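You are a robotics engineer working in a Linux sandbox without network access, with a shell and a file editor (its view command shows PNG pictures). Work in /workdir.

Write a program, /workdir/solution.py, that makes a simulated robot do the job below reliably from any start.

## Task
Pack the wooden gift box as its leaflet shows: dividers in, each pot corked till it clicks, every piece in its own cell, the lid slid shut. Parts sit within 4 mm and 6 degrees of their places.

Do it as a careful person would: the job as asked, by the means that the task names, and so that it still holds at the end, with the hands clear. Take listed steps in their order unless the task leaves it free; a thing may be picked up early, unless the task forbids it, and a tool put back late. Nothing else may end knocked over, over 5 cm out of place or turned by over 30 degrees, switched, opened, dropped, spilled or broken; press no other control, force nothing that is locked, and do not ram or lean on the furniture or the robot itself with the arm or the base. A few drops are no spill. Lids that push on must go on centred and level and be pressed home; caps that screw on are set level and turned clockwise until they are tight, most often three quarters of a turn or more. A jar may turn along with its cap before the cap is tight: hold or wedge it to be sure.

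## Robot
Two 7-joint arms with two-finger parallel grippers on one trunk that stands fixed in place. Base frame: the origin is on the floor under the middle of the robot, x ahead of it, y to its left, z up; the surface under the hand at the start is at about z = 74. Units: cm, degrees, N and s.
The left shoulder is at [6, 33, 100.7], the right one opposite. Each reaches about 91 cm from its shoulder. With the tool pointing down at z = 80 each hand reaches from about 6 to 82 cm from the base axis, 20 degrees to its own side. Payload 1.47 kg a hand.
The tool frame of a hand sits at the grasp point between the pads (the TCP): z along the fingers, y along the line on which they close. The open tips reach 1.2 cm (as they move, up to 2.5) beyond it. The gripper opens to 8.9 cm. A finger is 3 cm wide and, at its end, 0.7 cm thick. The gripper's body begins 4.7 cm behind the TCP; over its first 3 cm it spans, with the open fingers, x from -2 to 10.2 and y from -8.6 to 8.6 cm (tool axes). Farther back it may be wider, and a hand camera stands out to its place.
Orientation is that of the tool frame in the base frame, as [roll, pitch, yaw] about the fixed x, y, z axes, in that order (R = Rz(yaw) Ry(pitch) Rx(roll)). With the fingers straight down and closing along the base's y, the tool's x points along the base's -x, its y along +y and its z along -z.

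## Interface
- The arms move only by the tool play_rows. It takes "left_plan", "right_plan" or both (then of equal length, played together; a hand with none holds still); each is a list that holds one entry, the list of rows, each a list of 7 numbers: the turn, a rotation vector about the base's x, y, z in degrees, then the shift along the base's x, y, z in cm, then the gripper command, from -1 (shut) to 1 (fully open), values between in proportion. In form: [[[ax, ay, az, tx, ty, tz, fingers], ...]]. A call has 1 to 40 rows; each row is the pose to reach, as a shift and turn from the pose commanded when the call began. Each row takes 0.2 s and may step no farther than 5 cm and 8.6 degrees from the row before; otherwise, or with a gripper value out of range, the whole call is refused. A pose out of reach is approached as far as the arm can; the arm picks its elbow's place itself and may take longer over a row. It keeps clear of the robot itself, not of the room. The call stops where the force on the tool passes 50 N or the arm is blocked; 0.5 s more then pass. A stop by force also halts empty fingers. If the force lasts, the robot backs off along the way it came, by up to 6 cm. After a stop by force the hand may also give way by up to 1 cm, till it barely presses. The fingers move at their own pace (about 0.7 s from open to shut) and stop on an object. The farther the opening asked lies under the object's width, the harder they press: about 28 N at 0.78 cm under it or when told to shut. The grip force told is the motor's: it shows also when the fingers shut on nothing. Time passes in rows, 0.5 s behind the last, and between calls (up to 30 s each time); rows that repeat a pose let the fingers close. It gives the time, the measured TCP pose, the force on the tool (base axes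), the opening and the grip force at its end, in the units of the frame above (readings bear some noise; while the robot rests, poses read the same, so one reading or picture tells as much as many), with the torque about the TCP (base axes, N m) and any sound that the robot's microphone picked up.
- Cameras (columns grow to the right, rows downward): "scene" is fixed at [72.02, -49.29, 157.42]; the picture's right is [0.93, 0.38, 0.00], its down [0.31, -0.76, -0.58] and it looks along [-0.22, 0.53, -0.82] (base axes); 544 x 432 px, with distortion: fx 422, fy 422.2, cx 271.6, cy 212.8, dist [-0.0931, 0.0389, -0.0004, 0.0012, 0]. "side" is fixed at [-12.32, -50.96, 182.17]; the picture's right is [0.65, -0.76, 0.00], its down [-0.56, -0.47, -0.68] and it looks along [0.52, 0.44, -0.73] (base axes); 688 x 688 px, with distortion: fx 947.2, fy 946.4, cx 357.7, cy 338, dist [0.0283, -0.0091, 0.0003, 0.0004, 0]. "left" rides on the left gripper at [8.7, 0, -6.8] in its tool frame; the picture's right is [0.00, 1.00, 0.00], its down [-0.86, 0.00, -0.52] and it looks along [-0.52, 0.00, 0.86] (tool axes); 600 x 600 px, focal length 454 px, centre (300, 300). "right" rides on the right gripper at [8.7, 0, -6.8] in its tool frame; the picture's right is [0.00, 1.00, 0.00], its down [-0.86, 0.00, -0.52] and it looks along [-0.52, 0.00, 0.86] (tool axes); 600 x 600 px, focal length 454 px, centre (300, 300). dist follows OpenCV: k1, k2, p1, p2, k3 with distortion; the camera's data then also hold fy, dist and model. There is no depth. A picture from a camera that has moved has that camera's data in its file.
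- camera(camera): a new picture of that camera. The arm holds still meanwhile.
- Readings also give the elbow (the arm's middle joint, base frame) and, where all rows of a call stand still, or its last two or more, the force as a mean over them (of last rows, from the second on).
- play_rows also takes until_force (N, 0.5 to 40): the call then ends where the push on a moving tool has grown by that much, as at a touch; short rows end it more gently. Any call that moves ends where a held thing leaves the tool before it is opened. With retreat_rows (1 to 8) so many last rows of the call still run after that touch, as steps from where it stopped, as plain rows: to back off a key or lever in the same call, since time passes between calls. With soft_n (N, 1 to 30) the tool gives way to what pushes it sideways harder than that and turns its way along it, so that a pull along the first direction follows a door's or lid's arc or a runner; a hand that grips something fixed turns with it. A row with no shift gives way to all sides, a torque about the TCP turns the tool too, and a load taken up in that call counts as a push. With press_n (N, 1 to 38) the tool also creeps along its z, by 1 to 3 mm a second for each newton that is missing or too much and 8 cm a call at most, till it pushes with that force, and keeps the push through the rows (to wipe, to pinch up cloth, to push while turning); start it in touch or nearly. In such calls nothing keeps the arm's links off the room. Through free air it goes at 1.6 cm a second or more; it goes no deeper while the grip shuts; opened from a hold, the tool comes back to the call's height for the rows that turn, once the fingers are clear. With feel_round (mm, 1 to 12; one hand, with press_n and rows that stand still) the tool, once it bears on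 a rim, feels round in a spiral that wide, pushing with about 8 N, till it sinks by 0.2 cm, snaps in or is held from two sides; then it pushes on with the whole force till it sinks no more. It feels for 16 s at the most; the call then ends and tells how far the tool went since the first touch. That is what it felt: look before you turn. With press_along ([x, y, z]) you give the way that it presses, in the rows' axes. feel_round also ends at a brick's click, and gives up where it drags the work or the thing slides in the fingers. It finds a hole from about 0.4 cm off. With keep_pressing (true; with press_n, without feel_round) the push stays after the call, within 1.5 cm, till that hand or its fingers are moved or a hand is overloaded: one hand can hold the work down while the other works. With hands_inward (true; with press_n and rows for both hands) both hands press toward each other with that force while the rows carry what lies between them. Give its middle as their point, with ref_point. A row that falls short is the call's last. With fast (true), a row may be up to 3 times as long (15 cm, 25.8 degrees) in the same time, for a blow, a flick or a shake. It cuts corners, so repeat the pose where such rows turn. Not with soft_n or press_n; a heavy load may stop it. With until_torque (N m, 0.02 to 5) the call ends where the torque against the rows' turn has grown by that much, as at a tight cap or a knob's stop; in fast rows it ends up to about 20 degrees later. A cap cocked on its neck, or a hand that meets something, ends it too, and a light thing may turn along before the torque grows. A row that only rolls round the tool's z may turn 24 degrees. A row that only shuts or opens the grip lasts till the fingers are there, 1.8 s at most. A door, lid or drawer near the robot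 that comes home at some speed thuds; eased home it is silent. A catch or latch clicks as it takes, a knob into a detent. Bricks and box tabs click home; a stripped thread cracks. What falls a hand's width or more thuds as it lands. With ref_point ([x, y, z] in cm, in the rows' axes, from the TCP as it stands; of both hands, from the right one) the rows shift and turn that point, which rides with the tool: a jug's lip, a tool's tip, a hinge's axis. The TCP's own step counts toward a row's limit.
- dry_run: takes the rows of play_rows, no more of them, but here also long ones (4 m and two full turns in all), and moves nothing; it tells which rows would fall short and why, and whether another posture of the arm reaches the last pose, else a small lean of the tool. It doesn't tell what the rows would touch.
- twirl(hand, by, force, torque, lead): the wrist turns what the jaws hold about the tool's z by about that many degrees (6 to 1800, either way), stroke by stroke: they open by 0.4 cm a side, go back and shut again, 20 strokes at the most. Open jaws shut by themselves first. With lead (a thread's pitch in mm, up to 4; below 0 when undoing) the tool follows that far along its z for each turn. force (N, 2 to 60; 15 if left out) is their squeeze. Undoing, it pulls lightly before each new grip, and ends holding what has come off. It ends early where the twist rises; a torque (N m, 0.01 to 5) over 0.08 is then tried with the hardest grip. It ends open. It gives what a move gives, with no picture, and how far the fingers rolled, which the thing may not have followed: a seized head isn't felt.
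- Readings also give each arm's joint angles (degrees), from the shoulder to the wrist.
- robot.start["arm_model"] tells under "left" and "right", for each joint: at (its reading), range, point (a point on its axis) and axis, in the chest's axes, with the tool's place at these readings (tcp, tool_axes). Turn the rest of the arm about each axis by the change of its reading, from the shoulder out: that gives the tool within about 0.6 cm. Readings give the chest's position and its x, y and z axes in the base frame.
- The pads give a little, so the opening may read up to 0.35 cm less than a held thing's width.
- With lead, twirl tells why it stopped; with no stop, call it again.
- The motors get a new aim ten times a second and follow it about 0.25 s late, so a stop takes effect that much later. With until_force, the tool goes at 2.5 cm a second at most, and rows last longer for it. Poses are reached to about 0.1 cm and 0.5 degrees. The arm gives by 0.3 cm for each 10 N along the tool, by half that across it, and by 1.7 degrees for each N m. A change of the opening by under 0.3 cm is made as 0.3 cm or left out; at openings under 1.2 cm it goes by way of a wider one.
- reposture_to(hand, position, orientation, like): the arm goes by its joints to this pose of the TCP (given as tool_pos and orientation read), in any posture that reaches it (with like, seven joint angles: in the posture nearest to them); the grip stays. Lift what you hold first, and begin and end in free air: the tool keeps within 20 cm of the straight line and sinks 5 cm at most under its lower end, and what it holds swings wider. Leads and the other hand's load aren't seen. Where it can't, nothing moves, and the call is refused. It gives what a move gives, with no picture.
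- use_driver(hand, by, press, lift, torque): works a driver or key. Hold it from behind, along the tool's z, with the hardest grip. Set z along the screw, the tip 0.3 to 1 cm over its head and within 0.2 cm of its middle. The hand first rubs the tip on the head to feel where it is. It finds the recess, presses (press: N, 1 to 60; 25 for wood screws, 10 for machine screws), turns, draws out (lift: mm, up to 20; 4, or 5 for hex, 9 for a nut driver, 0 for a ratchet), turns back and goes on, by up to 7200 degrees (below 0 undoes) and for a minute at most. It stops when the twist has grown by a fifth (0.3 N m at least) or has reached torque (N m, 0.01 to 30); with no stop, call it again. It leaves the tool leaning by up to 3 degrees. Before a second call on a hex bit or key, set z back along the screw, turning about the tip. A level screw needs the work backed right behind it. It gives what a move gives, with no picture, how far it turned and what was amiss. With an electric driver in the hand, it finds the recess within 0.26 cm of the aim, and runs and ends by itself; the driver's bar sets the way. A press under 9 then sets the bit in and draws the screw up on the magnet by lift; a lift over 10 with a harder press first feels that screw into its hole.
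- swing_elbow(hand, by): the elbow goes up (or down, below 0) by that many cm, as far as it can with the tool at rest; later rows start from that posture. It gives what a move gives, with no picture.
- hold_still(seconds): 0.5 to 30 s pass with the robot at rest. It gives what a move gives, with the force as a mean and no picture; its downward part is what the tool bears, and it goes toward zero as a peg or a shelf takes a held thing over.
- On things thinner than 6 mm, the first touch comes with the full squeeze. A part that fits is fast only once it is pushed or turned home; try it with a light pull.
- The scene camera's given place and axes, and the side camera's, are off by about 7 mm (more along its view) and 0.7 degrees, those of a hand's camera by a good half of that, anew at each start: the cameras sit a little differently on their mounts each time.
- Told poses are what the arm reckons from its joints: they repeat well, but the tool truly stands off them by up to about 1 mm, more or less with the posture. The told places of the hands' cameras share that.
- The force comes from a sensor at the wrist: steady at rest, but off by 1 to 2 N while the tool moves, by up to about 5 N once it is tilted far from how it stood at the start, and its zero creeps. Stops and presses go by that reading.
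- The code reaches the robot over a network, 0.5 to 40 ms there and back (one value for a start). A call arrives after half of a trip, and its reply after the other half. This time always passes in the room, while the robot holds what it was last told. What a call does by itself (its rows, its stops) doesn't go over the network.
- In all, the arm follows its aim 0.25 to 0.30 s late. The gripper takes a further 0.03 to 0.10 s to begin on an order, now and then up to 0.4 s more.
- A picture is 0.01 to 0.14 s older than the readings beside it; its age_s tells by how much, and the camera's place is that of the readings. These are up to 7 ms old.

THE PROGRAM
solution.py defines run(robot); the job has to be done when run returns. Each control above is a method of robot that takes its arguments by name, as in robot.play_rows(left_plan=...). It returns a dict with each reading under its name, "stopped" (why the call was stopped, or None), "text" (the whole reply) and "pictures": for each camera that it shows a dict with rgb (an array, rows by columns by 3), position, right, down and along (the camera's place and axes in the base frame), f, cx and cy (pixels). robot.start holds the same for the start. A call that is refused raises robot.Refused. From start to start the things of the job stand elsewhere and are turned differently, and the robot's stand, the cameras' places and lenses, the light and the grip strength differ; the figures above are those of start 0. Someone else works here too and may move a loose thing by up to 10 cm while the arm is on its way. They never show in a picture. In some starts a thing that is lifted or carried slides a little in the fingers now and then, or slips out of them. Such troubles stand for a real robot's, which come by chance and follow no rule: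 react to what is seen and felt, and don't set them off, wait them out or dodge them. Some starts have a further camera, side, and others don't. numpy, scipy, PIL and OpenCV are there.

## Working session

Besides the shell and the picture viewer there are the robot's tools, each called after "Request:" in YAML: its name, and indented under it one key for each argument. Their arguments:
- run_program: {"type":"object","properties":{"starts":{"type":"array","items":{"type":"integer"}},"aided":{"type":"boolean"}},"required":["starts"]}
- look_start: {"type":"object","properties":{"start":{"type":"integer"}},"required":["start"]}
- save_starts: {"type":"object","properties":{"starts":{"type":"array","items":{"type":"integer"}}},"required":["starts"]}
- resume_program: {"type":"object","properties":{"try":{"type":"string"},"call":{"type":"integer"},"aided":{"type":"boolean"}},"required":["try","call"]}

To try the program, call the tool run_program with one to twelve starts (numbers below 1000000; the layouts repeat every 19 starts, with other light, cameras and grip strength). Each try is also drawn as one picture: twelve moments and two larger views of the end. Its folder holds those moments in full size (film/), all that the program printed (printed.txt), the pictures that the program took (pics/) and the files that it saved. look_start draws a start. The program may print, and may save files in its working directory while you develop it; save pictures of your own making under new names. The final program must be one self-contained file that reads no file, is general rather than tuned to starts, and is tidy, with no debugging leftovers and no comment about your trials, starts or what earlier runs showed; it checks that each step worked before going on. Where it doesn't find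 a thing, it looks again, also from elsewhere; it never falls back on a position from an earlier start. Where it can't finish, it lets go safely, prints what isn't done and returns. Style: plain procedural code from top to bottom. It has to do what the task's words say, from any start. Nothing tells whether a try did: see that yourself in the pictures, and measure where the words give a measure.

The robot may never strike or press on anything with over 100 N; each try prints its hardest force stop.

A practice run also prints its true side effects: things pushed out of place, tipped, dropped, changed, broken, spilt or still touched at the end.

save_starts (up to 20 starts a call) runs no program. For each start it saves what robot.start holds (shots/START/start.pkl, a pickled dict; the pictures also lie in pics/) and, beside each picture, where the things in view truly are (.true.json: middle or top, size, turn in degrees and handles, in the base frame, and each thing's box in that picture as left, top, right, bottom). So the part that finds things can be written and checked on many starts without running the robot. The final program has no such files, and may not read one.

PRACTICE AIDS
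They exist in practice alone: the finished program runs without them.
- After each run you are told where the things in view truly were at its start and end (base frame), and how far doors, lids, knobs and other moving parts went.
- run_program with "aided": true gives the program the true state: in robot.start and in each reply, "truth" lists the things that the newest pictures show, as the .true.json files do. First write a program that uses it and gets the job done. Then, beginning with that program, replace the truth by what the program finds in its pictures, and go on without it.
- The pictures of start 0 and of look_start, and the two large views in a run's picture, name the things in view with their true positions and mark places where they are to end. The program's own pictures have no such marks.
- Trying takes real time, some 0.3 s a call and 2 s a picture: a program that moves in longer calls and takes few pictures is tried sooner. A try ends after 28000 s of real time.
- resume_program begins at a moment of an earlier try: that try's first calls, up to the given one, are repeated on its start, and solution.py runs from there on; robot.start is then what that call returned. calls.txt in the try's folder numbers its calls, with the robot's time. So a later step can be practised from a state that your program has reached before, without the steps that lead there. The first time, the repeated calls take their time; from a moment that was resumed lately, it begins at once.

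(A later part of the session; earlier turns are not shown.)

```bash
cd /workdir && cat src/e_world.py
```

```text
# ---------------------------------------------------------------- looking at the table

def snap(hand):
    return STATE['robot'].camera(camera=hand)['pictures'][hand], tool_pose(hand), width_of(hand)


def view_of(hand, shot, margin=4):
    """The view in a shot, with the fingers and what they hold blanked out."""
    view, load = make_view(*shot, STATE['lens'][hand]), STATE['held'].get(hand)
    blank_fingers(view, margin)
    if load and load['name'] == 'lid':
        pose = view['tool'] @ inverse(load['grip'])
        for xs, ys in (((-8.4, -7.5), (-5.5, 5.5)), ((5.9, 8.4), (-5.5, 5.5)),
                       ((-8.4, 8.4), (4.5, 5.5)), ((-8.4, 8.4), (-5.5, -4.5))):
            blank(view, apply(pose, block(xs, ys, (-0.6, 0.35))), 3)
        blank(view, apply(pose, SHAPES['lid']['parts'][1][0]))
    elif load:
        blank_shape(view, SHAPES[load['shape']], view['tool'] @ inverse(load['grip']), 10)
    return view


def look(hand):
    return view_of(hand, snap(hand))


def tour(hand, poses):
    """A shot from each of these high poses."""
    park(other(hand))
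    shots = []
    for pose in poses:
        with contextlib.suppress(Trouble):
            swing_to(hand, pose)
        if hand in free_hands():
            STATE['opening'][hand] = OPEN
        play(hand, [tool_pose(hand)])
        shots.append(snap(hand))
    return shots


def overview_poses(hand, shift):
    """Poses at which the camera looks straight down on this hand's half of the table."""
    places = np.array([(41, 32), (61, 31), (61, 7), (41, 8)]) + shift
    return [pointing_down((x, y * SIDE[hand], TABLE + 33), 180, -31) for x, y in places]


def poses_round(hand, point, height=21):
    """Poses that show a point from four sides, as near to it as the arm reaches."""
    away = from_shoulder(hand, point)
    place = point[:2] - away / np.linalg.norm(away) * max(2, np.linalg.norm(away) - 63)
    return [pointing_down((*place, TABLE + height), heading(away) + roll) for roll in (30, 110, 190, 280)]


def views_from(hand, poses):
    return [view_of(hand, shot) for shot in tour(hand, poses)]


def overview(shift=(0, 0)):
    return [view for hand in SIDE for view in views_from(hand, overview_poses(hand, shift))]


def calibrate_cameras():
    """Find the box, and from four sides of it the true mounts of both cameras. Returns all views taken."""
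    for shift in ((0, 0), (3, -4), (-5, 5)):
        shots = {}
        for hand in SIDE:
            shots[hand] = tour(hand, overview_poses(hand, shift))
            STATE['lens'][hand] = {'mount': np.eye(4), 'table': table_colour([shot[0] for shot in shots[hand]])}
        found = find([view_of(hand, shot, 25) for hand in SIDE for shot in shots[hand]], 'box')
        shares = []
        for hand in ('right', 'left') if found else ():
            box = found[0][0]
            shots[hand] += tour(hand, poses_round(hand, box[:3, 3]))
            views = [view_of(hand, shot, 25) for shot in shots[hand]]
            views = best_views(views[:4], SHAPES['box'], box, 2) + views[4:]
            mount, box, met = max((calibrate(views, box @ frame(yaw=flip)) for flip in (0, 180)), key=lambda c: c[2])
            STATE['lens'][hand]['mount'] = mount
            shares.append(met)
        if shares and min(shares) > 0.5:
            STATE['calibrated'] = True
            return [view_of(hand, shot) for hand in SIDE for shot in shots[hand]]
    raise Trouble('the box was not seen well enough to set up the cameras')


def put(name, shape, pose):
    STATE['things'][name] = {'shape': shape, 'pose': pose}


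def known(name):
    if name not in STATE['things']:
        raise Trouble(f'the {name} was not found')
    return STATE['things'][name]


def pose_of(name):
    return known(name)['pose']


def shape_of(name):
    return SHAPES[known(name)['shape']]


def kind_of(name):
    return known(name)['shape'].split()[-1]


def stands_round(name):
    """Whether the thing is round and stands on one of its ends, so that its turn does not matter."""
    return STATE['things'][name]['shape'] in ROUND and abs(pose_of(name)[2, 2]) > 0.999


def doubt(name, why):
    """Forget the place of a thing, so that it is looked for closely. Returns the trouble to raise."""
    if name != 'box':
        STATE['last'][name] = STATE['things'].pop(name)['pose'][:3, 3]
    return Trouble(why)


def solids(name):
    """The convex bodies of a thing; those of the box are its floor, its walls and what is packed in it."""
    bodies = BOX_WALLS + STATE['contents'] if name == 'box' else [points for points, _ in shape_of(name)['parts']]
    return [apply(pose_of(name), points) for points in bodies]


def within(name, point):
    low, high = bounds(shape_of(name))
    return (abs(apply(inverse(pose_of(name)), point) - (low + high) / 2) < (high - low) / 2 + 0.01).all()


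def wanted():
    """The names and shapes of all that should lie about: what is neither packed nor held nor set in a pot."""
    shapes = {'box': 'box', 'stand': 'rack', **{name: name.split()[-2] for name in DIVIDERS}, 'lid': 'lid',
              **{name: name.replace(' pot', ' corked') if name in STATE['corked'] else name for name in CELLS},
              **{f'cork {k + 1}': 'cork' for k in range(len(POTS))}}
    gone = [*STATE['packed'], *STATE['corked'].values(), *(load['name'] for load in STATE['held'].values())]
    return {name: shape for name, shape in shapes.items() if name not in gone}


def missing():
    return [name for name in wanted() if name not in STATE['things']]


def copies(views):
    return [{**view, 'shown': view['shown'].copy()} for view in views]


def note_best(name, found):
    """Note the first of these fits that is good and does not lie within another thing."""
    for pose, score in found:
        if score > 0.45 and not any(within(thing, pose[:3, 3] + 0.2 * UP) for thing in STATE['things']):
            return put(name, wanted()[name], pose)


def note_large_things(views, former):
    """Note the box, the lid, and the rack, which is fixed and at first holds the dividers."""
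    if 'box' in missing():
        note_best('box', find(views, 'box', 3, [former['box']['pose']] if 'box' in former else []))
    if missing() == ['lid'] and all(name in STATE['packed'] for name in CELLS):
        pose, score = lid_in_grooves(views)
        if score > 0.4:
            put('lid', 'lid', pose)
    for view in views if 'box' in STATE['things'] else ():
        blank_shape(view, SHAPES['box'], pose_of('box'), 3)
    if 'stand' in missing():
        note_best('stand', find(views, 'rack', 8))
        for name, y in SLOTS.items() if 'stand' in STATE['things'] else ():
            put('stand', 'stand', pose_of('stand'))
            put(name, wanted()[name], pose_of('stand') @ frame((0, y, 0.4)))
    if 'lid' in missing():
        note_best('lid', find(views, 'lid'))


def lid_in_grooves(views):
    """The best fit of the lid anywhere along the grooves."""
    box, shape = pose_of('box'), SHAPES['lid']
    near, along = best_views(views, shape, box), np.r_[0, 0, 0, box[:3, 0]][None]
    return max((fit(near, shape, box @ frame((x, 0, BOX_SILL)), along) for x in np.arange(0.5, LID_OUT, 1.5)),
               key=lambda found: found[1])


def note_round_things(views, former):
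    """Note the round things: at first wherever they stand, later only those that are still where they were."""
    fits = {}
    for name in [name for name in missing() if wanted()[name] in ROUND]:
        shape = wanted()[name]
        if not former:
            fits[shape] = fits.get(shape) or find(views, shape, 12 if shape == 'cork' else 3)
            note_best(name, fits[shape])
        elif name in former:
            near = best_views(views, SHAPES[shape], former[name]['pose'])
            note_best(name, [judge(near, SHAPES[shape], former[name]['pose'], on_table(0.5))])
            STATE['last'][name] = former[name]['pose'][:3, 3]


def past_others(views, point, own=None):
    """The views with all that stands in front of the point blanked out, but for the thing that is looked at."""
    views = copies(views)
    for view, name in itertools.product(views, STATE['things']):
        for points in solids(name) if name != own else ():
            blank_front(view, points, point)
    return views


def nearest_hand(point):
    """The hand that is to look at a point: the nearest of the free ones that get there, else the nearest of all."""
    ranges = {hand: np.linalg.norm(from_shoulder(hand, point)) for hand in SIDE}
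    return min([hand for hand in free_hands() if ranges[hand] < 68] or SIDE, key=ranges.get)


def look_closely(point):
    """Views of a place from four sides."""
    hand = nearest_hand(point)
    return past_others(views_from(hand, poses_round(hand, point, HIGH - TABLE)), point)


def without_known(views, *shown):
    """The views with all known things blanked out, but for the named ones."""
    views = copies(views)
    for view, name in itertools.product(views, STATE['things']):
        if name not in shown:
            blank_shape(view, shape_of(name), pose_of(name))
    return views


def note_tumbled(name, point):
    """Look closely for a round thing that lies anyhow near the point. Returns whether it is there."""
    shape = SHAPES[wanted()[name]]
    pose, score = fit_tumbled(look_closely(point), shape, point, axis_turns())
    others = [points.mean(axis=0) for thing in STATE['things'] for points in solids(thing)]
    if score > 0.48 and all(np.linalg.norm(apply(pose, middle_of(shape)) - place) > 1.2 for place in others):
        put(name, wanted()[name], settled(shape, pose))
    return name in STATE['things']


def note_in_box(name):
    """Look for a round thing in the box. A glossy pot mirrors the wood there, so in a cell its edges have to do."""
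    shape, box = SHAPES[wanted()[name]], pose_of('box')
    views = views_from(nearest_hand(box[:3, 3]), poses_round(nearest_hand(box[:3, 3]), box[:3, 3]))
    cells = [box @ frame((*CELLS[piece], BOX_FLOOR)) for piece in CELLS if piece not in STATE['packed']]
    fits = [fit(past_others(views, cell[:3, 3] + 3 * UP), shape, cell, on_table(0.4)) for cell in cells]
    pose, score = max(fits, key=lambda found: found[1], default=(None, 0))
    points = blobs(without_known(views, 'box'), shape['parts'][0][1], 12)
    points = [point for point in points if distance(frame(point), box) < 13 and not any(
        np.linalg.norm(apply(box, (*CELLS[piece], 0))[:2] - point[:2]) < 1.5 and point[2] < TABLE + 6
        for piece in CELLS if piece in STATE['packed'])]
    if any(note_tumbled(name, point) for point in points[:2]):
        return True
    if score > 0.27:
        put(name, wanted()[name], pose)
    return name in STATE['things']


def seek_round(views, name):
    """Try the places where the colour of a round thing shows, and the box; first those near where it was lost."""
    colour, lost_at = SHAPES[wanted()[name]]['parts'][0][1], STATE['last'].get(name)
    open_pots = [thing for thing in STATE['things'] if colour == 'cork' and kind_of(thing) == 'pot']
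    places = [(point, False) for point in blobs(without_known(views, *open_pots), colour, 4)]
    places += [(pose_of('box')[:3, 3], True)] if 'box' in STATE['things'] else []
    if lost_at is not None:
        places.sort(key=lambda place: np.linalg.norm((place[0] - lost_at)[:2]))
    for point, boxed in places:
        if note_in_box(name) if boxed else note_tumbled(name, point):
            return


def note_divider(views, name, pose):
    """Note a divider that was measured as a flat plate: by its notches which way round it is, and if it stands."""
    kind = wanted()[name]
    ways = [pose @ frame((0, 0, 0.15)) @ turn @ frame((0, 0, -0.15)) for turn in (frame(), frame(roll=180))]
    pose = max(ways, key=lambda way: notch_contrast(views, kind, way @ LAID))
    if tilt(pose @ LAID) < 20:
        put(name, kind, levelled(kind, pose @ LAID))
    else:
        pose = pose if pose[2, 2] > 0 else pose @ frame((0, 0, 0.3), pitch=180)
        put(name, kind + ' flat', levelled(kind + ' flat', pose))


def rough_poses(views, name, shape, count):
    """Where the lid or a divider may lie, at any height, and where a divider may stand on its edge."""
    standing = candidates(without_known(views), wanted()[name], count) if name in DIVIDERS else []
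    return raised_candidates(without_known(views, 'box', 'stand'), shape, count) + [
        pose for pose, merit in standing if merit > 0.45]


def fits_near(views, name, shape, point):
    """Fits of a divider or the lid to what shows near the point; it may lie on other things or lean on them."""
    if name == 'lid':
        slopes = lattice((0, 180), (0, -17, 17, -34, 34), (0, -22, 22, -44, 44))
    else:
        slopes = lattice([0], (0, -14, 14, -30, 30, -48, 48), range(0, 180, 20))
        views = copies(views)
        for view, points in itertools.product(views, STATE['contents']):
            blank(view, apply(pose_of('box'), points), 2)
    roughs = [pose for pose in rough_poses(views, name, shape, 8) if distance(pose, frame(point)) < 11][:3]
    if name in SLOTS and 'stand' in STATE['things'] and distance(pose_of('stand'), frame(point)) < 9:
        roughs.append(pose_of('stand') @ frame((0, SLOTS[name], 2)))
    return [fit_tumbled(views, SHAPES[shape], apply(rough, middle_of(SHAPES[shape])),
                        [frame(yaw=heading(rough[:3, 0])) @ frame((0, 0, 0), *slope) for slope in slopes])
            for rough in roughs]


def seek_flat(views, name, least):
    """Look closely for a divider or the lid where its colour shows and at the box and the rack, nearest first."""
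    shape, found = 'lid' if name == 'lid' else wanted()[name] + ' flat', []
    places = [pose[:3, 3] for pose in rough_poses(views, name, shape, 4)]
    places += [pose_of(thing)[:3, 3] + 3 * UP for thing in STATE['things'] if thing in ('box', 'stand')]
    ranges = [np.linalg.norm((place - STATE['last'].get(name, place))[:2]) for place in places]
    for k in np.argsort(ranges, kind='stable'):
        if ranges[k] < 35 and all(score < 0.64 for _, score, _ in found):
            near = look_closely(places[k])
            found += [(pose, score, near) for pose, score in fits_near(near, name, shape, places[k])]
    pose, score, near = max(found, key=lambda entry: entry[1], default=(None, 0, None))
    if score > least and name == 'lid':
        put(name, shape, levelled(shape, pose))
    elif score > least:
        note_divider(near, name, pose)


def note_clutter(views):
    """A height map of all else: what is not bare table counts as 5 cm high, and what stands at its back slopes up.

    Patches that lie wholly beside known things are their shadows. Before the table's edge there is room for the
    hands, but none to put things.
    """
    bare, seen = from_above(views, 'table', 0)
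    apart = cv2.dilate(footprints(STATE['things']), disc(9)) == 0
    clutter = (bare <= 0.3 * seen) & ((seen > 0) | apart)
    clutter = cv2.morphologyEx(clutter.astype(np.uint8), cv2.MORPH_OPEN, disc(1))
    clutter = ndimage.binary_propagation((clutter > 0) & apart, mask=clutter > 0).astype(np.uint8)
    behind = clutter[::-1].cumsum(axis=0)[::-1] / np.arange(len(clutter), 0, -1)[:, None]
    back = ((behind > 0.9) & (clutter > 0) & (seen > 0)).astype(np.uint8)
    back = cv2.morphologyEx(back, cv2.MORPH_OPEN, np.ones((3, 20), np.uint8))
    slope = cv2.dilate(np.minimum(1.4 * CELL * back.cumsum(axis=0), 27), np.ones((1, 5), np.uint8))
    STATE['clutter'] = np.maximum(5.0 * clutter, slope).astype(np.float32)
    STATE['clutter'][:np.argmax((clutter == 0).mean(axis=1) > 0.4) + 1] = 0.01


def survey():
    """Note where everything is; where something is missing, look from close by and from other places as well."""
    views, former = overview() if STATE['calibrated'] else calibrate_cameras(), STATE['things']
    STATE['things'] = {name: former[name] for name in ('stand', *DIVIDERS) if name in former}
    for shift in ((4, -8), (-7, 8), None):
        rest = copies(views)
        note_large_things(rest, former)
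        note_round_things(rest, former)
        for name in missing() if former or shift is None else ():
            if wanted()[name] in ROUND:
                seek_round(views, name)
            elif name not in ('box', 'stand'):
                seek_flat(views, name, 0.52 if shift else 0.42)
        if not missing() or shift is None:
            break
        views += overview(shift)
    note_clutter(without_known(views))


# ---------------------------------------------------------------- free room

# Pairs of a margin to the sides, in cells of the grid, and one to the top.
MARGINS = ((0, 0.1), (1, 0.25), (2, 0.5), (3, 0.9), (5, 1.4))


def footprint(points):
    """The height of the convex body round these points, on the grid."""
    layer = np.zeros(GRID.shape[:2], np.float32)
    corners = ((points[:, :2] - GRID[0, 0])[:, ::-1] / CELL * 16).round().astype(np.int32)
    return cv2.fillConvexPoly(layer, cv2.convexHull(corners), float(points[:, 2].max() - TABLE), shift=4)


def footprints(names):
    """A height map of these things."""
    layers = [footprint(points) for name in names for points in solids(name)]
    return np.max([np.zeros(GRID.shape[:2], np.float32), *layers], axis=0)


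def obstacles(*without):
    """Height maps of all but the named things, grown sideways and upwards by each of the margins."""
    tops = np.maximum(STATE['clutter'], footprints(name for name in STATE['things'] if name not in without))
    grown = [cv2.dilate(tops, disc(cells)) for cells, _ in MARGINS]
    return np.array([layer + over * (layer > 0) for layer, (_, over) in zip(grown, MARGINS)])


def values_at(maps, points):
    i, j = np.clip(((points[:, :2] - GRID[0, 0]) / CELL).round().astype(int), 0, np.array(GRID.shape[:2]) - 1).T
    return maps[..., i, j]


def overlap(maps, points):
    """For each margin, how far each point lies under the map."""
    return values_at(maps, points) - (points[:, 2] - TABLE)


def room(maps, points):
    """How clear the points are: above 0 they touch nothing, and each further 1 is a wider margin kept."""
    hit = (overlap(maps, points) > 0).mean(axis=1)
    return (hit == 0).sum() - hit.mean()


def hand_points(opening):
    """Points on the lower and outer sides of the gripper and its camera, in the tool's axes."""
    rungs = ((0, 0), (0.7, 0), (1.4, 0.75), (1.9, 3.2), (3.0, 4.6), (4.2, 6.0))
    fingers = [(x, side * (opening / 2 + out), tip(opening) - back)
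               for x in (-1.5, 0, 1.5) for side in (1, -1) for out, back in rungs]
    return np.vstack([fingers, lattice(np.linspace(-2, 10.2, 10), np.linspace(-5, 5, 9), [-4.7]),
                      lattice(np.linspace(-4, 11.5, 7), np.linspace(-5.5, 5.5, 5), [-7.7, -11, -14]),
                      lattice((-4.5, 0, 4.5), (-4.5, 0, 4.5), (-17, -20, -23, -26))])


def body_points(shape):
    low, high = bounds(shape)
    return lattice(*(np.linspace(low[k], high[k], int((high[k] - low[k]) / 1.2) + 2) for k in (0, 1)),
                   (low[2], high[2]))


def free_places(shape, pose, blocked, margin):
    """Poses on the table at which the shape is clear of the blocked cells by the margin, nearest to the pose first."""
    corners, turn, places = body_points(SHAPES[shape]), heading(pose[:3, 0]), []
    size = int((np.hypot(corners[:, 0], corners[:, 1]).max() + margin) / CELL) + 2
    for yaw in [turn] if shape in ROUND else range(0, 360, 15):
        shadow = np.zeros((2 * size + 1, 2 * size + 1), np.uint8)
        outline = (apply(frame(yaw=yaw), corners)[:, 1::-1] / CELL + size).round().astype(np.int32)
        cv2.fillConvexPoly(shadow, cv2.convexHull(outline), 1)
        shadow = cv2.dilate(shadow, disc(round(margin / CELL))).astype(np.float32)
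        for x, y in GRID[::4, ::4][cv2.filter2D(blocked.astype(np.float32), -1, shadow)[::4, ::4] < 0.5]:
            places.append((np.hypot(x - pose[0, 3], y - pose[1, 3]) + abs(wrap(yaw - turn)) / 12, x, y, yaw))
    return (frame((x, y, TABLE), yaw) for _, x, y, yaw in sorted(places))
```

```bash
cd /workdir && cat src/d_arm.py src/x_dev.py; cat tmp/res.py; cat tmp/res_cfg.py; cat mk.sh; cat build.py
```

```text
# ---------------------------------------------------------------- the arms

STATE = {}
OPEN = 8.9
HIGH = TABLE + 17


class Trouble(Exception):
    """A step did not go as planned, and the table has to be looked at anew."""


def call(control, **arguments):
    """Use one of the robot's moving controls, and note its readings and any sound."""
    reply = getattr(STATE['robot'], control)(**arguments)
    STATE['reply'] = reply
    STATE['heard'] += str(reply.get('heard') or '')
    return reply


def tool_pose(hand):
    roll, pitch, yaw = STATE['reply'][hand + '_orientation']
    return frame(STATE['reply'][hand + '_tool_pos'], yaw, pitch, roll)


def width_of(hand):
    return STATE['reply'][hand + '_grip_width']


def other(hand):
    return 'right' if hand == 'left' else 'left'


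def free_hands():
    return [hand for hand in SIDE if hand not in STATE['held']]


def pointing_down(position, yaw, lean=0.0):
    """A tool pose. At yaw 0 the camera is on the robot's side; a positive lean lowers the camera's side."""
    return frame(position, yaw, 180 - lean)


def raised(pose, height):
    return shifted(pose, max(0.0, height - pose[2, 3]) * UP)


def from_shoulder(hand, point):
    return np.array([point[0] - 6, point[1] - 33 * SIDE[hand]])


def wrist_roll(hand, pose):
    """The tool's yaw against the line from the shoulder, 0 to 360. The last joint cannot pass through 0."""
    return (heading(pose[:3, 1]) - 90 - heading(from_shoulder(hand, pose[:3, 3]))) % 360


def slack(hand, pose):
    """How far the arm is from its limits and from the other shoulder at this pose; below 0 it is out of reach."""
    wrist = pose[:3, 3] - 24.7 * pose[:3, 2]
    apart = np.linalg.norm(from_shoulder(other(hand), wrist))
    wrist -= (6, 33 * SIDE[hand], 100.7)
    along = wrist @ pose[:3, 2]
    stretch = np.hypot(np.sqrt(wrist @ wrist - along ** 2) - 7.6, along)
    return min(62.6 - stretch, stretch - 20, apart - 21, 162 - abs(wrist_roll(hand, pose) - 180))


def reaches(hand, pose, spare=0.0):
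    """Whether the arm gets to this pose from above: not bent back on itself, nor like a pose that it has refused."""
    high, outward = raised(pose, HIGH), from_shoulder(hand, pose[:3, 3])
    return (min(slack(hand, pose), slack(hand, high)) >= spare and pose[:2, 2] @ outward > -0.62 * np.hypot(*outward)
            and not any(arm == hand and is_near(high, refused, 12, 20) for arm, refused in STATE['refused']))


def unreached(hand, target):
    """Remember a pose that the arm did not get to. Returns the trouble to raise."""
    STATE['refused'].append((hand, raised(target, HIGH)))
    return Trouble(f'the {hand} arm found no way to its goal')


def upright_posture(hand, pose):
    """Joint angles with the arm in a vertical plane and the elbow on top."""
    wrist = pose[:3, 3] - 24.7 * pose[:3, 2]
    out, rise = np.linalg.norm(from_shoulder(hand, wrist)) - 7.6, wrist[2] - 100.7
    upper, lower, span = 29.77, 35.12, min(np.hypot(out, rise), 64.0)
    lift = np.degrees(np.arctan2(out, rise) - np.arccos((upper ** 2 + span ** 2 - lower ** 2) / (2 * upper * span)))
    bend = 180 - np.degrees(np.arccos((upper ** 2 + lower ** 2 - span ** 2) / (2 * upper * lower)))
    shoulder, elbow = lift - 10.2, bend + 22.9
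    angles = (-SIDE[hand] * heading(from_shoulder(hand, wrist)), shoulder, 0, elbow, 0, 180 - shoulder - elbow,
              SIDE[hand] * (wrist_roll(hand, pose) - 180))
    return [float(angle) for angle in angles]


def line(hand, start, end, stride=4.0):
    """Poses along the straight way from start to end, turning the way round that the last joint allows."""
    swing = heading(end[:3, 1]) - heading(start[:3, 1])
    bearing = heading(from_shoulder(hand, end[:3, 3])) - heading(from_shoulder(hand, start[:3, 3]))
    swing += 360 * round((wrist_roll(hand, end) - wrist_roll(hand, start) + bearing - swing) / 360)
    swing = np.array([0, 0, swing, 0, 0, 0])
    rest = step_between(start, nudged(end, -swing))
    turn = abs(swing[2]) + np.linalg.norm(rest[:3])
    count = int(max(np.linalg.norm(rest[3:]) / stride, turn / min(7.0, 6 * stride))) + 1
    return [nudged(nudged(start, rest * k / count), swing * k / count) for k in range(1, count + 1)]


def check_load(hand):
    load = STATE['held'].get(hand)
    if load and width_of(hand) < load['width'] - min(0.4, load['width'] / 2):
        del STATE['held'][hand]
        STATE['last'][load['name']] = tool_pose(hand)[:3, 3]
        raise Trouble(f"the {load['name']} slipped out of the fingers")


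def play(hand, poses, **options):
    """Move through the poses. Returns whether the move was stopped."""
    base, fingers = tool_pose(hand), 2 * STATE['opening'][hand] / OPEN - 1
    for first in range(0, len(poses), 24):
        batch = poses[first:first + 24]
        rows = [[*map(float, step_between(base, pose)), float(fingers)] for pose in batch]
        stopped = call('play_rows', **{hand + '_plan': [rows]}, **options)['stopped']
        check_load(hand)
        if stopped:
            return True
        base = batch[-1]
    return False


def go(hand, target, stride=0.5):
    """Move to a near target, ready to stop at a touch, and make up for what the move fell short."""
    for _ in range(3):
        if is_near(tool_pose(hand), target, 0.12, 0.6):
            return
        if play(hand, line(hand, tool_pose(hand), target, stride) + [target], until_force=12):
            raise Trouble(f'the {hand} hand was stopped on its way')
    if distance(tool_pose(hand), target) > 1:
        raise unreached(hand, target)
    if not is_near(tool_pose(hand), target, 0.4, 2):
        raise Trouble(f'the {hand} hand fell short of its goal')


def feel(hand, target, force=6.0, stride=0.35):
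    """Move towards the target until something is touched. Returns how much of the way is left."""
    start = tool_pose(hand)
    play(hand, line(hand, start, target, stride), until_force=force)
    return (target - tool_pose(hand))[:3, 3] @ (target - start)[:3, 3] / distance(start, target)


def set_fingers(hand, width):
    if width != STATE['opening'][hand]:
        STATE['opening'][hand] = width
        play(hand, [tool_pose(hand)])


def rise(hand, height=HIGH, stride=4.0):
    for _ in range(3):
        pose = tool_pose(hand)
        if pose[2, 3] < height - 0.3:
            play(hand, line(hand, pose, raised(pose, height), stride))


def swing(hand, target):
    """Move by the joints to the target. Returns whether the arm found a way."""
    orientation = Rotation.from_matrix(target[:3, :3]).as_euler('xyz', degrees=True)
    try:
        call('reposture_to', hand=hand, position=target[:3, 3].tolist(), orientation=orientation.tolist(),
             like=upright_posture(hand, target))
    except STATE['robot'].Refused:
        return False
    check_load(hand)
    return True


def swing_to(hand, target):
    """Take the hand to a pose high over the table, if need be by way of the middle of its own side."""
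    rise(hand, HIGH + 6 * (hand in STATE['held']))
    halfway = pointing_down((50, 18 * SIDE[hand], TABLE + 28), 180)
    if not (swing(hand, target) or swing(hand, halfway) and swing(hand, target)):
        raise unreached(hand, target)


def park(hand):
    rest = pointing_down((30, 50 * SIDE[hand], TABLE + 30), 75 * SIDE[hand])
    if distance(tool_pose(hand), rest) > 2:
        swing_to(hand, rest)



# ======== development logging (not part of the final program)
import pickle, time, traceback, copy, builtins
np.set_printoptions(precision=2, suppress=True, linewidth=250)
_LOG = open('log.txt', 'w'); _N = {'pic': 0, 'depth': 0, 'truth': []}
def _log(*a):
    _LOG.write(f"{STATE['reply']['time']:6.1f} " + '  ' * _N['depth'] + ' '.join(map(str, a)) + '\n'); _LOG.flush()
def _s(x):
    if isinstance(x, np.ndarray) and x.shape == (4, 4): return f"[{x[0,3]:.2f} {x[1,3]:.2f} {x[2,3]:.2f} y{heading(x[:3,1])-90:.1f} t{np.degrees(np.arccos(min(1,abs(x[2,2])))):.1f}]"
    if isinstance(x, (float, np.floating)): return f'{x:.2f}'
    if isinstance(x, tuple): return '(' + ' '.join(_s(k) for k in x) + ')'
    if isinstance(x, (str, int, bool)) or x is None: return str(x)
    if isinstance(x, list) and all(isinstance(k, str) for k in x): return str(x)
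    return '.'
def _wrap(name, enter=True):
    f = globals()[name]
    def g(*a, **k):
        if enter: _log(name, *[_s(x) for x in a]); _N['depth'] += 1
        try: r = f(*a, **k)
        except Trouble as e:
            if not hasattr(e, 'logged'): _log('TROUBLE', e); e.logged = 1
            raise
        finally: _N['depth'] -= enter
        if not enter: _log(name, *[_s(x) for x in a], '->', _s(r))
        return r
    globals()[name] = g
for _n in DEV_ENTER: _wrap(_n)
for _n in DEV_LEAVE: _wrap(_n, False)
_call = call
def call(control, **k):
    r = _call(control, **k); _N['calls'] = _N.get('calls', 0) + 1
    h = k.get('hand') or ('left' if 'left_plan' in k else 'right'); opt = {a: b for a, b in k.items() if a in ('until_force', 'press_n', 'soft_n')}
    _log('.', _N['calls'], control[:4], h[0], len(k[h + '_plan'][0]) if h + '_plan' in k else '', opt or '', _s(tool_pose(h)), 'w', width_of(h), 'F', r[h + '_wrist_force'], 'M', r[h + '_moment'], 'j', [round(r[h + '_joint angles'][i]) for i in (2, 4, 6)], (r['stopped'] or '')[:60], 'HEARD ' + str(r['heard']) if r.get('heard') else '')
    return r
def snap(hand):
    r = STATE['robot'].camera(camera=hand); _N['calls'] = _N.get('calls', 0) + 1
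    shot = r['pictures'][hand], tool_pose(hand), width_of(hand); _N['pic'] += 1; _N['truth'] = r.get('truth') or []
    pickle.dump({'hand': hand, 'shot': ({**shot[0], 'rgb': cv2.imencode('.png', shot[0]['rgb'])[1]}, *shot[1:]), 'truth': _N['truth'], 'state': {k: v for k, v in STATE.items() if k not in ('robot', 'reply', 'clutter')}}, open(f"v{_N['pic']:03d}.pkl", 'wb'))
    _log('pic', _N['pic'], hand)
    if hand in STATE['held'] and _N['truth']:
        p = load_pose(hand); c = apply(p, np.mean(bounds(SHAPES[STATE['held'][hand]['shape']]), axis=0))
        t = min(_N['truth'], key=lambda t: np.linalg.norm(t['centre'] - c))
        _log('HELD', t['name'], (t['centre'] - c) @ tool_pose(hand)[:3, :3], 'tilt', t.get('tilt'), 'yaw', round(wrap(t.get('yaw', 0) - heading(p[:3, 0])), 1))
    return shot
_fit = fit
def fit(views, shape, pose, freedom):
    r = _fit(views, shape, pose, freedom)
    if not _N.get('quiet'):
        name = [k for k in SHAPES if SHAPES[k] is shape]; c = apply(r[0], np.mean(bounds(shape), axis=0))
        t = min(_N['truth'], key=lambda t: np.linalg.norm(t['centre'] - c), default=None)
        _log('fit', name, _s(r), 'moved', step_between(pose, r[0])[2:], *(('err', c - t['centre'], round(wrap(heading(r[0][:3, 0]) - t.get('yaw', 0)), 1)) if t else ()))
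    return r
_fit_tumbled = fit_tumbled
def fit_tumbled(views, shape, point, turns):
    r = _fit_tumbled(views, shape, point, turns); c = apply(r[0], np.mean(bounds(shape), axis=0))
    t = min(_N['truth'], key=lambda t: np.linalg.norm(t['centre'] - c), default=None)
    _log('TUMBLED at', point, 'score', round(r[1], 2), 'tilt', round(tilt(r[0])), 'c', c, *(('true', t['name'], t.get('tilt'), 'err', c - t['centre']) if t else ()))
    return r
_lig = lid_in_grooves
def lid_in_grooves(views):
    _N['quiet'] = 1; r = _lig(views); _N['quiet'] = 0; return r
_judge = judge
def judge(*a):
    q = _N.get('quiet'); _N['quiet'] = 1; r = _judge(*a); _N['quiet'] = q; return r
_find = find
def find(views, name, *a):
    _N['quiet'] = 1; r = _find(views, name, *a); _N['quiet'] = 0
    r and _log('find', name, *[f'({p[0,3]:.1f} {p[1,3]:.1f} {heading(p[:3,0]):.0f}) {s:.2f}' for p, s in r[:6 if name == 'cork' else 2]])
    return r
_note_clutter = note_clutter
def note_clutter(views):
    _log('THINGS', *[f"{n}:{t['pose'][0,3]:.0f},{t['pose'][1,3]:.0f},{t['pose'][2,3]-74:.1f},t{tilt(t['pose']):.0f}" for n, t in STATE['things'].items()], 'MISSING', missing())
    _note_clutter(views); pickle.dump({k: v for k, v in STATE.items() if k != 'robot'}, open(f"s{_N['pic']:03d}.pkl", 'wb'))
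_run = run
def run(robot):
    t = time.process_time()
    try: _run(robot)
    except Exception: _log(traceback.format_exc()); print(traceback.format_exc()[-600:])
    _log('END cpu', time.process_time() - t)
    if robot.start.get('truth'): _verdict(robot)
def _verdict(robot):
    T = {}
    for cam in ('scene', 'side', 'left', 'right'):
        try: r = robot.camera(camera=cam)
        except Exception: continue
        for t in r.get('truth') or []: T[t['name'], tuple(t['centre'])] = t
    T = list(T.values()); pickle.dump(T, open('end.pkl', 'wb')); bad = []; worst = 0
    b = [t for t in T if t['name'] == 'gift box']
    if not b: return print('VERDICT box unseen')
    B = frame((*b[0]['centre'][:2], TABLE), b[0]['yaw'])
    want = [('long divider', 0, 0, 2.3, 0), ('short divider', 2.65, 0, 2.3, 90), ('short divider', -2.65, 0, 2.3, 90), ('sliding lid', 0.2, 0, 7.65, 0), ('brass burner', 0, -2.65, 3.4, None), ('match holder', 0, 2.65, 3.4, None)]
    for n, (x, y) in CELLS.items():
        if 'pot' in n: want += [(n, 5.3 * np.sign(x), y, 2.8, None), ('cork', 5.3 * np.sign(x), y, 5.4, None)]
    for n, x, y, z, yaw in want:
        c = [(apply(inverse(B), t['centre']) - (x, y, z), t) for t in T if t['name'] == n]
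        if not c: bad.append(n + ' unseen'); continue
        e, t = min(c, key=lambda c: np.linalg.norm(c[0])); worst = max(worst, np.linalg.norm(e))
        _log('end', n, e, t['tilt'])
        if np.linalg.norm(e) > 0.4 or abs(e[2]) > 0.16 or t['tilt'] > 3 or (yaw is not None and abs(wrap(2 * (t['yaw'] - b[0]['yaw'] - yaw))) > 8): bad.append(f"{n} {e} tilt {t['tilt']}")
    msg = f"VERDICT {'BAD ' + '; '.join(bad[:3]) + f' ({len(bad)})' if bad else 'ok'} worst {worst:.2f}"; _log(msg); print(msg)

# resume from a pickled state: RESUMES = {time: (v/s pkl, s pkl for clutter)}
_orig_look = look_anew
def look_anew():
    if not _N.get('loaded'):
        _N['loaded'] = 1; robot = STATE['robot']
        RES = ['/workdir/runs/' + p for p in RESUMES[min(RESUMES, key=lambda t: abs(t - robot.start['time']))]]
        STATE.update(pickle.load(open(RES[1], 'rb'))); st = pickle.load(open(RES[0], 'rb')); STATE.update(st.get('state', st))
        STATE.update(robot=robot, reply=robot.start); STATE.setdefault('refused', [])
        _N['run'] = RES[0]
    _orig_look()
_offs = [(0.35, 0), (0, 0.35), (-0.45, 0), (0.3, -0.3)]
_take2 = take
def take(hand, name, grip, width):
    _take2(hand, name, grip, width)
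    if '317' in _N['run'] and name.startswith('cork') and _offs:
        STATE['held'][hand]['grip'] = STATE['held'][hand]['grip'] @ frame((*_offs.pop(0), 0))
_fit_piece = fit_piece
def fit_piece(name):
    if STOP_AT_PIECES: raise SystemError('corks done')
    _fit_piece(name)
STOP_AT_PIECES = True
RESUMES = {526.4: ('023_start320/s061.pkl',) * 2, 473.9: ('023_start321/v063.pkl', '023_start321/s062.pkl'), 440.6: ('023_start321/s062.pkl',) * 2, 333.0: ('023_start317/v036.pkl', '023_start317/s016.pkl')}
#!/bin/bash
# mk.sh "kinds" p rowmin rowmax seed  -> dev build with injected drops
echo "KINDS='$1'.split(); P_DROP=$2; ROWS=($3,$4); SEED='$5'" > /workdir/tmp/inj_cfg.py
cd /workdir && python3 build.py tmp/inj_cfg.py tmp/inject.py $6
import glob, sys, re
s = ''.join(open(f).read() for f in sorted(glob.glob('/workdir/src/[a-w]_*.py')))
s = re.sub(r'\n{4,}', '\n\n\n', s).rstrip() + '\n'
if 'final' not in sys.argv:
    have = lambda names: [n for n in names.split() if f'def {n}(' in s]
    s += f"\nDEV_ENTER = {have('take set_down shift_thing fit_divider fit_piece fit_lid cork press_cork let_go set_aside survey travel check_box hover_over recover reseat plan_drag hold_box_down look_anew note_tumbled note_in_box seek_flat note_divider right_divider lift_out hand_over draw_clear start_lid')}\nDEV_LEAVE = {have('calibrate feel check_place lid_in_grooves resting_pose')}\n" + open('/workdir/src/x_dev.py').read()
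    for f in sys.argv[1:]: s += open(f).read()
compile(s, 'solution.py', 'exec'); open('/workdir/solution.py', 'w').write(s); print(len(s.splitlines()), 'lines')
```

```bash
cd /workdir && for r in 030_start345 030_start349; do echo == $r; ls runs/$r/s*.pkl; grep -n -E "THINGS|TROUBLE|right_divider|draw_clear|INJ|inject" runs/$r/log.txt | cut -c1-170 | head -30; done; cat tmp/inject.py; cat lg.sh
```

```text
== 030_start345
runs/030_start345/s016.pkl
runs/030_start345/s041.pkl
runs/030_start345/s057.pkl
runs/030_start345/s069.pkl
runs/030_start345/s082.pkl
runs/030_start345/s095.pkl
runs/030_start345/s108.pkl
runs/030_start345/s120.pkl
runs/030_start345/s132.pkl
runs/030_start345/s146.pkl
runs/030_start345/s171.pkl
runs/030_start345/s183.pkl
runs/030_start345/s195.pkl
runs/030_start345/s208.pkl
69:  64.1     THINGS box:70,3,0.0,t0 stand:67,21,0.0,t0 long divider:67,24,0.4,t0 first short divider:67,21,0.4,t0 second short divider:67,17,0.4,t0 lid:73,-25,0.0,t0 red
175: 199.1       INJECT long divider row 12 [60.60 11.87 83.68 y-61.2 t0.2]
178: 205.2       TROUBLE the long divider slipped out of the fingers
240: 279.3     THINGS stand:67,21,0.0,t0 first short divider:67,21,0.4,t0 second short divider:67,17,0.4,t0 box:62,2,0.0,t0 lid:73,-25,0.0,t0 red pot:46,7,0.0,t0 green po
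241: 279.3   right_divider long divider
242: 279.3     draw_clear long divider .
291: 353.6             TROUBLE the purple pot slipped out of the fingers
339: 413.5     THINGS stand:67,21,0.0,t0 long divider:62,14,0.0,t0 first short divider:67,21,0.4,t0 second short divider:67,17,0.4,t0 box:62,2,0.0,t0 lid:73,-25,0.0,t0 re
340: 413.5   right_divider long divider
341: 413.5     draw_clear long divider .
350: 443.0     TROUBLE the long divider had to be drawn clear
400: 502.0     THINGS stand:67,21,0.0,t0 first short divider:67,21,0.4,t0 second short divider:67,17,0.4,t0 box:62,2,0.0,t0 lid:73,-25,0.0,t0 red pot:45,7,0.0,t0 green po
401: 502.0   right_divider long divider
419: 552.6       TROUBLE the fingers did not close on the long divider
470: 616.5     THINGS stand:67,21,0.0,t0 first short divider:67,21,0.4,t0 second short divider:67,17,0.4,t0 box:62,2,0.0,t0 lid:73,-25,0.0,t0 red pot:45,7,0.0,t0 green po
471: 616.5   right_divider long divider
518: 713.4     TROUBLE the fingers met something on the way down to the purple pot
569: 769.2     THINGS stand:67,21,0.0,t0 first short divider:67,21,0.4,t0 second short divider:67,17,0.4,t0 box:62,2,0.0,t0 lid:73,-25,0.0,t0 red pot:46,8,0.0,t0 green po
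570: 769.2   draw_clear purple pot .
583: 793.3         TROUBLE the fingers met something on the way down to the cork 2
634: 847.9     THINGS stand:67,21,0.0,t0 first short divider:67,21,0.4,t0 second short divider:67,17,0.4,t0 box:62,2,0.0,t0 lid:73,-25,0.0,t0 red pot:46,8,0.0,t0 green po
648: 878.4   TROUBLE the long divider was put down to be gripped anew
696: 933.9     THINGS stand:67,21,0.0,t0 first short divider:67,21,0.4,t0 second short divider:67,17,0.4,t0 box:62,2,0.0,t0 lid:73,-25,0.0,t0 red pot:45,8,0.0,t0 green po
697: 933.9   right_divider long divider
717: 954.9     TROUBLE the fingers met something on the way down to the purple pot
764:1011.1     THINGS stand:67,21,0.0,t0 long divider:50,14,0.0,t0 first short divider:67,21,0.4,t0 second short divider:67,17,0.4,t0 box:62,2,0.0,t0 lid:73,-25,0.0,t0 re
765:1011.1   right_divider long divider
766:1011.1   draw_clear purple pot .
803:1066.1   TROUBLE the purple pot had to be drawn clear
850:1120.2     THINGS stand:67,21,0.0,t0 long divider:50,14,0.0,t0 first short divider:67,21,0.4,t0 second short divider:67,17,0.4,t0 box:62,2,0.0,t0 lid:73,-25,0.0,t0 re
== 030_start349
runs/030_start349/s016.pkl
runs/030_start349/s037.pkl
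runs/030_start349/s051.pkl
runs/030_start349/s064.pkl
runs/030_start349/s077.pkl
runs/030_start349/s089.pkl
runs/030_start349/s102.pkl
69:  68.9     THINGS box:63,-9,0.0,t0 stand:61,15,0.0,t0 long divider:61,19,0.4,t0 first short divider:61,15,0.4,t0 second short divider:61,12,0.4,t0 lid:65,-32,0.0,t0 re
177: 206.1       INJECT first short divider row 6 [59.82 9.86 83.68 y0.4 t0.2]
180: 211.7       TROUBLE the first short divider slipped out of the fingers
229: 268.8     THINGS stand:61,15,0.0,t0 second short divider:61,12,0.4,t0 box:58,-6,0.0,t0 lid:65,-32,0.0,t0 red pot:48,-1,0.0,t0 green pot:42,11,0.0,t0 burner:41,-36,0.
230: 268.8   right_divider first short divider
231: 268.8     draw_clear first short divider .
269: 347.8     TROUBLE the first short divider had to be drawn clear
319: 410.6     THINGS stand:61,15,0.0,t0 second short divider:61,12,0.4,t0 box:58,-6,0.0,t0 lid:65,-32,0.0,t0 red pot:48,-1,0.0,t0 green pot:42,11,0.0,t0 burner:41,-36,0.
320: 410.6   right_divider first short divider
337: 452.3       TROUBLE the fingers did not close on the first short divider
387: 511.3     THINGS stand:61,15,0.0,t0 second short divider:61,12,0.4,t0 box:58,-6,0.0,t0 lid:65,-32,0.0,t0 red pot:48,-1,0.0,t0 green pot:42,11,0.0,t0 burner:41,-36,0.
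388: 511.3   right_divider first short divider
406: 554.8       TROUBLE the fingers did not close on the first short divider
456: 614.8     THINGS stand:61,15,0.0,t0 second short divider:61,12,0.4,t0 box:58,-6,0.0,t0 lid:65,-32,0.0,t0 red pot:48,-1,0.0,t0 green pot:42,11,0.0,t0 burner:41,-36,0.
457: 614.8   right_divider first short divider
458: 614.8     draw_clear first short divider .
466: 661.7     TROUBLE the first short divider had to be drawn clear
516: 722.4     THINGS stand:61,15,0.0,t0 second short divider:61,12,0.4,t0 box:58,-6,0.0,t0 lid:65,-32,0.0,t0 red pot:48,-1,0.0,t0 green pot:42,11,0.0,t0 burner:41,-36,0.
517: 722.4   right_divider first short divider
534: 764.4       TROUBLE the fingers did not close on the first short divider
582: 824.4     THINGS stand:61,15,0.0,t0 second short divider:61,12,0.4,t0 box:58,-6,0.0,t0 lid:65,-32,0.0,t0 red pot:48,-1,0.0,t0 green pot:42,11,0.0,t0 burner:41,-36,0.
583: 824.4   right_divider first short divider
600: 853.2       TROUBLE the fingers did not close on the first short divider

# ======== injected drops (dev only)
import random
_INJ = {'kinds': KINDS, 'p': P_DROP, 'done': [], 'rows': None}
_take = take
def take(hand, name, grip, width):
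    _take(hand, name, grip, width)
    _INJ.setdefault('rng', random.Random(str(STATE['robot'].start['right_tool_pos']) + str(STATE['robot'].start['left_tool_pos']) + SEED + str(STATE['lens']['left']['table'])))
    rng = _INJ['rng']; kind = STATE['held'][hand]['shape'].split()[-1]
    _INJ['rows'] = None
    if kind in _INJ['kinds'] and _INJ['done'].count(name) < 1 and rng.random() < (0.85 if kind == 'lid' else _INJ['p']):
        _INJ['rows'] = rng.randint(*ROWS); _INJ['name'] = name
_play = play
def play(hand, poses, **options):
    if _INJ['rows'] is not None and hand in STATE['held']:
        if len(poses) <= _INJ['rows'] or len(poses) > 24 and _INJ['rows'] >= 20:
            _INJ['rows'] -= min(len(poses), _INJ['rows'])
        else:
            k, _INJ['rows'] = _INJ['rows'], None; _INJ['done'].append(_INJ['name']); base = tool_pose(hand)
            g = 2 * (STATE['held'][hand]['width'] + 1.0) / OPEN - 1
            rows = [[*map(float, step_between(base, p)), float(g if k <= i < k + 5 else -1)] for i, p in enumerate((poses + poses[-1:] * 10)[:k + 10])]
            _log('INJECT', _INJ['name'], 'row', k, _s(poses[k] @ inverse(STATE['held'][hand]['grip'])))
            r = call('play_rows', **{hand + '_plan': [rows]})
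            _play(hand, [tool_pose(hand)] * 3)
            return True
    return _play(hand, poses, **options)
#!/bin/bash
# lg.sh RUN FROMREGEX NLINES [all]
f=/workdir/runs/$1/log.txt
if [ "$4" = all ]; then sed -n "/$2/,\$p" $f | head -$3 | sed -e 's/  */ /g' -e 's/ j \[[^]]*\]//' -e "s/{'until_force': \([0-9]*\)}/uf\1/" -e 's/, / /g' | cut -c1-200
else sed -n "/$2/,\$p" $f | grep -v -e ' \. [0-9]' -e travel -e hover_over -e check_place -e let_go | head -$3 | sed -e 's/  */ /g' | cut -c1-180; fi
```

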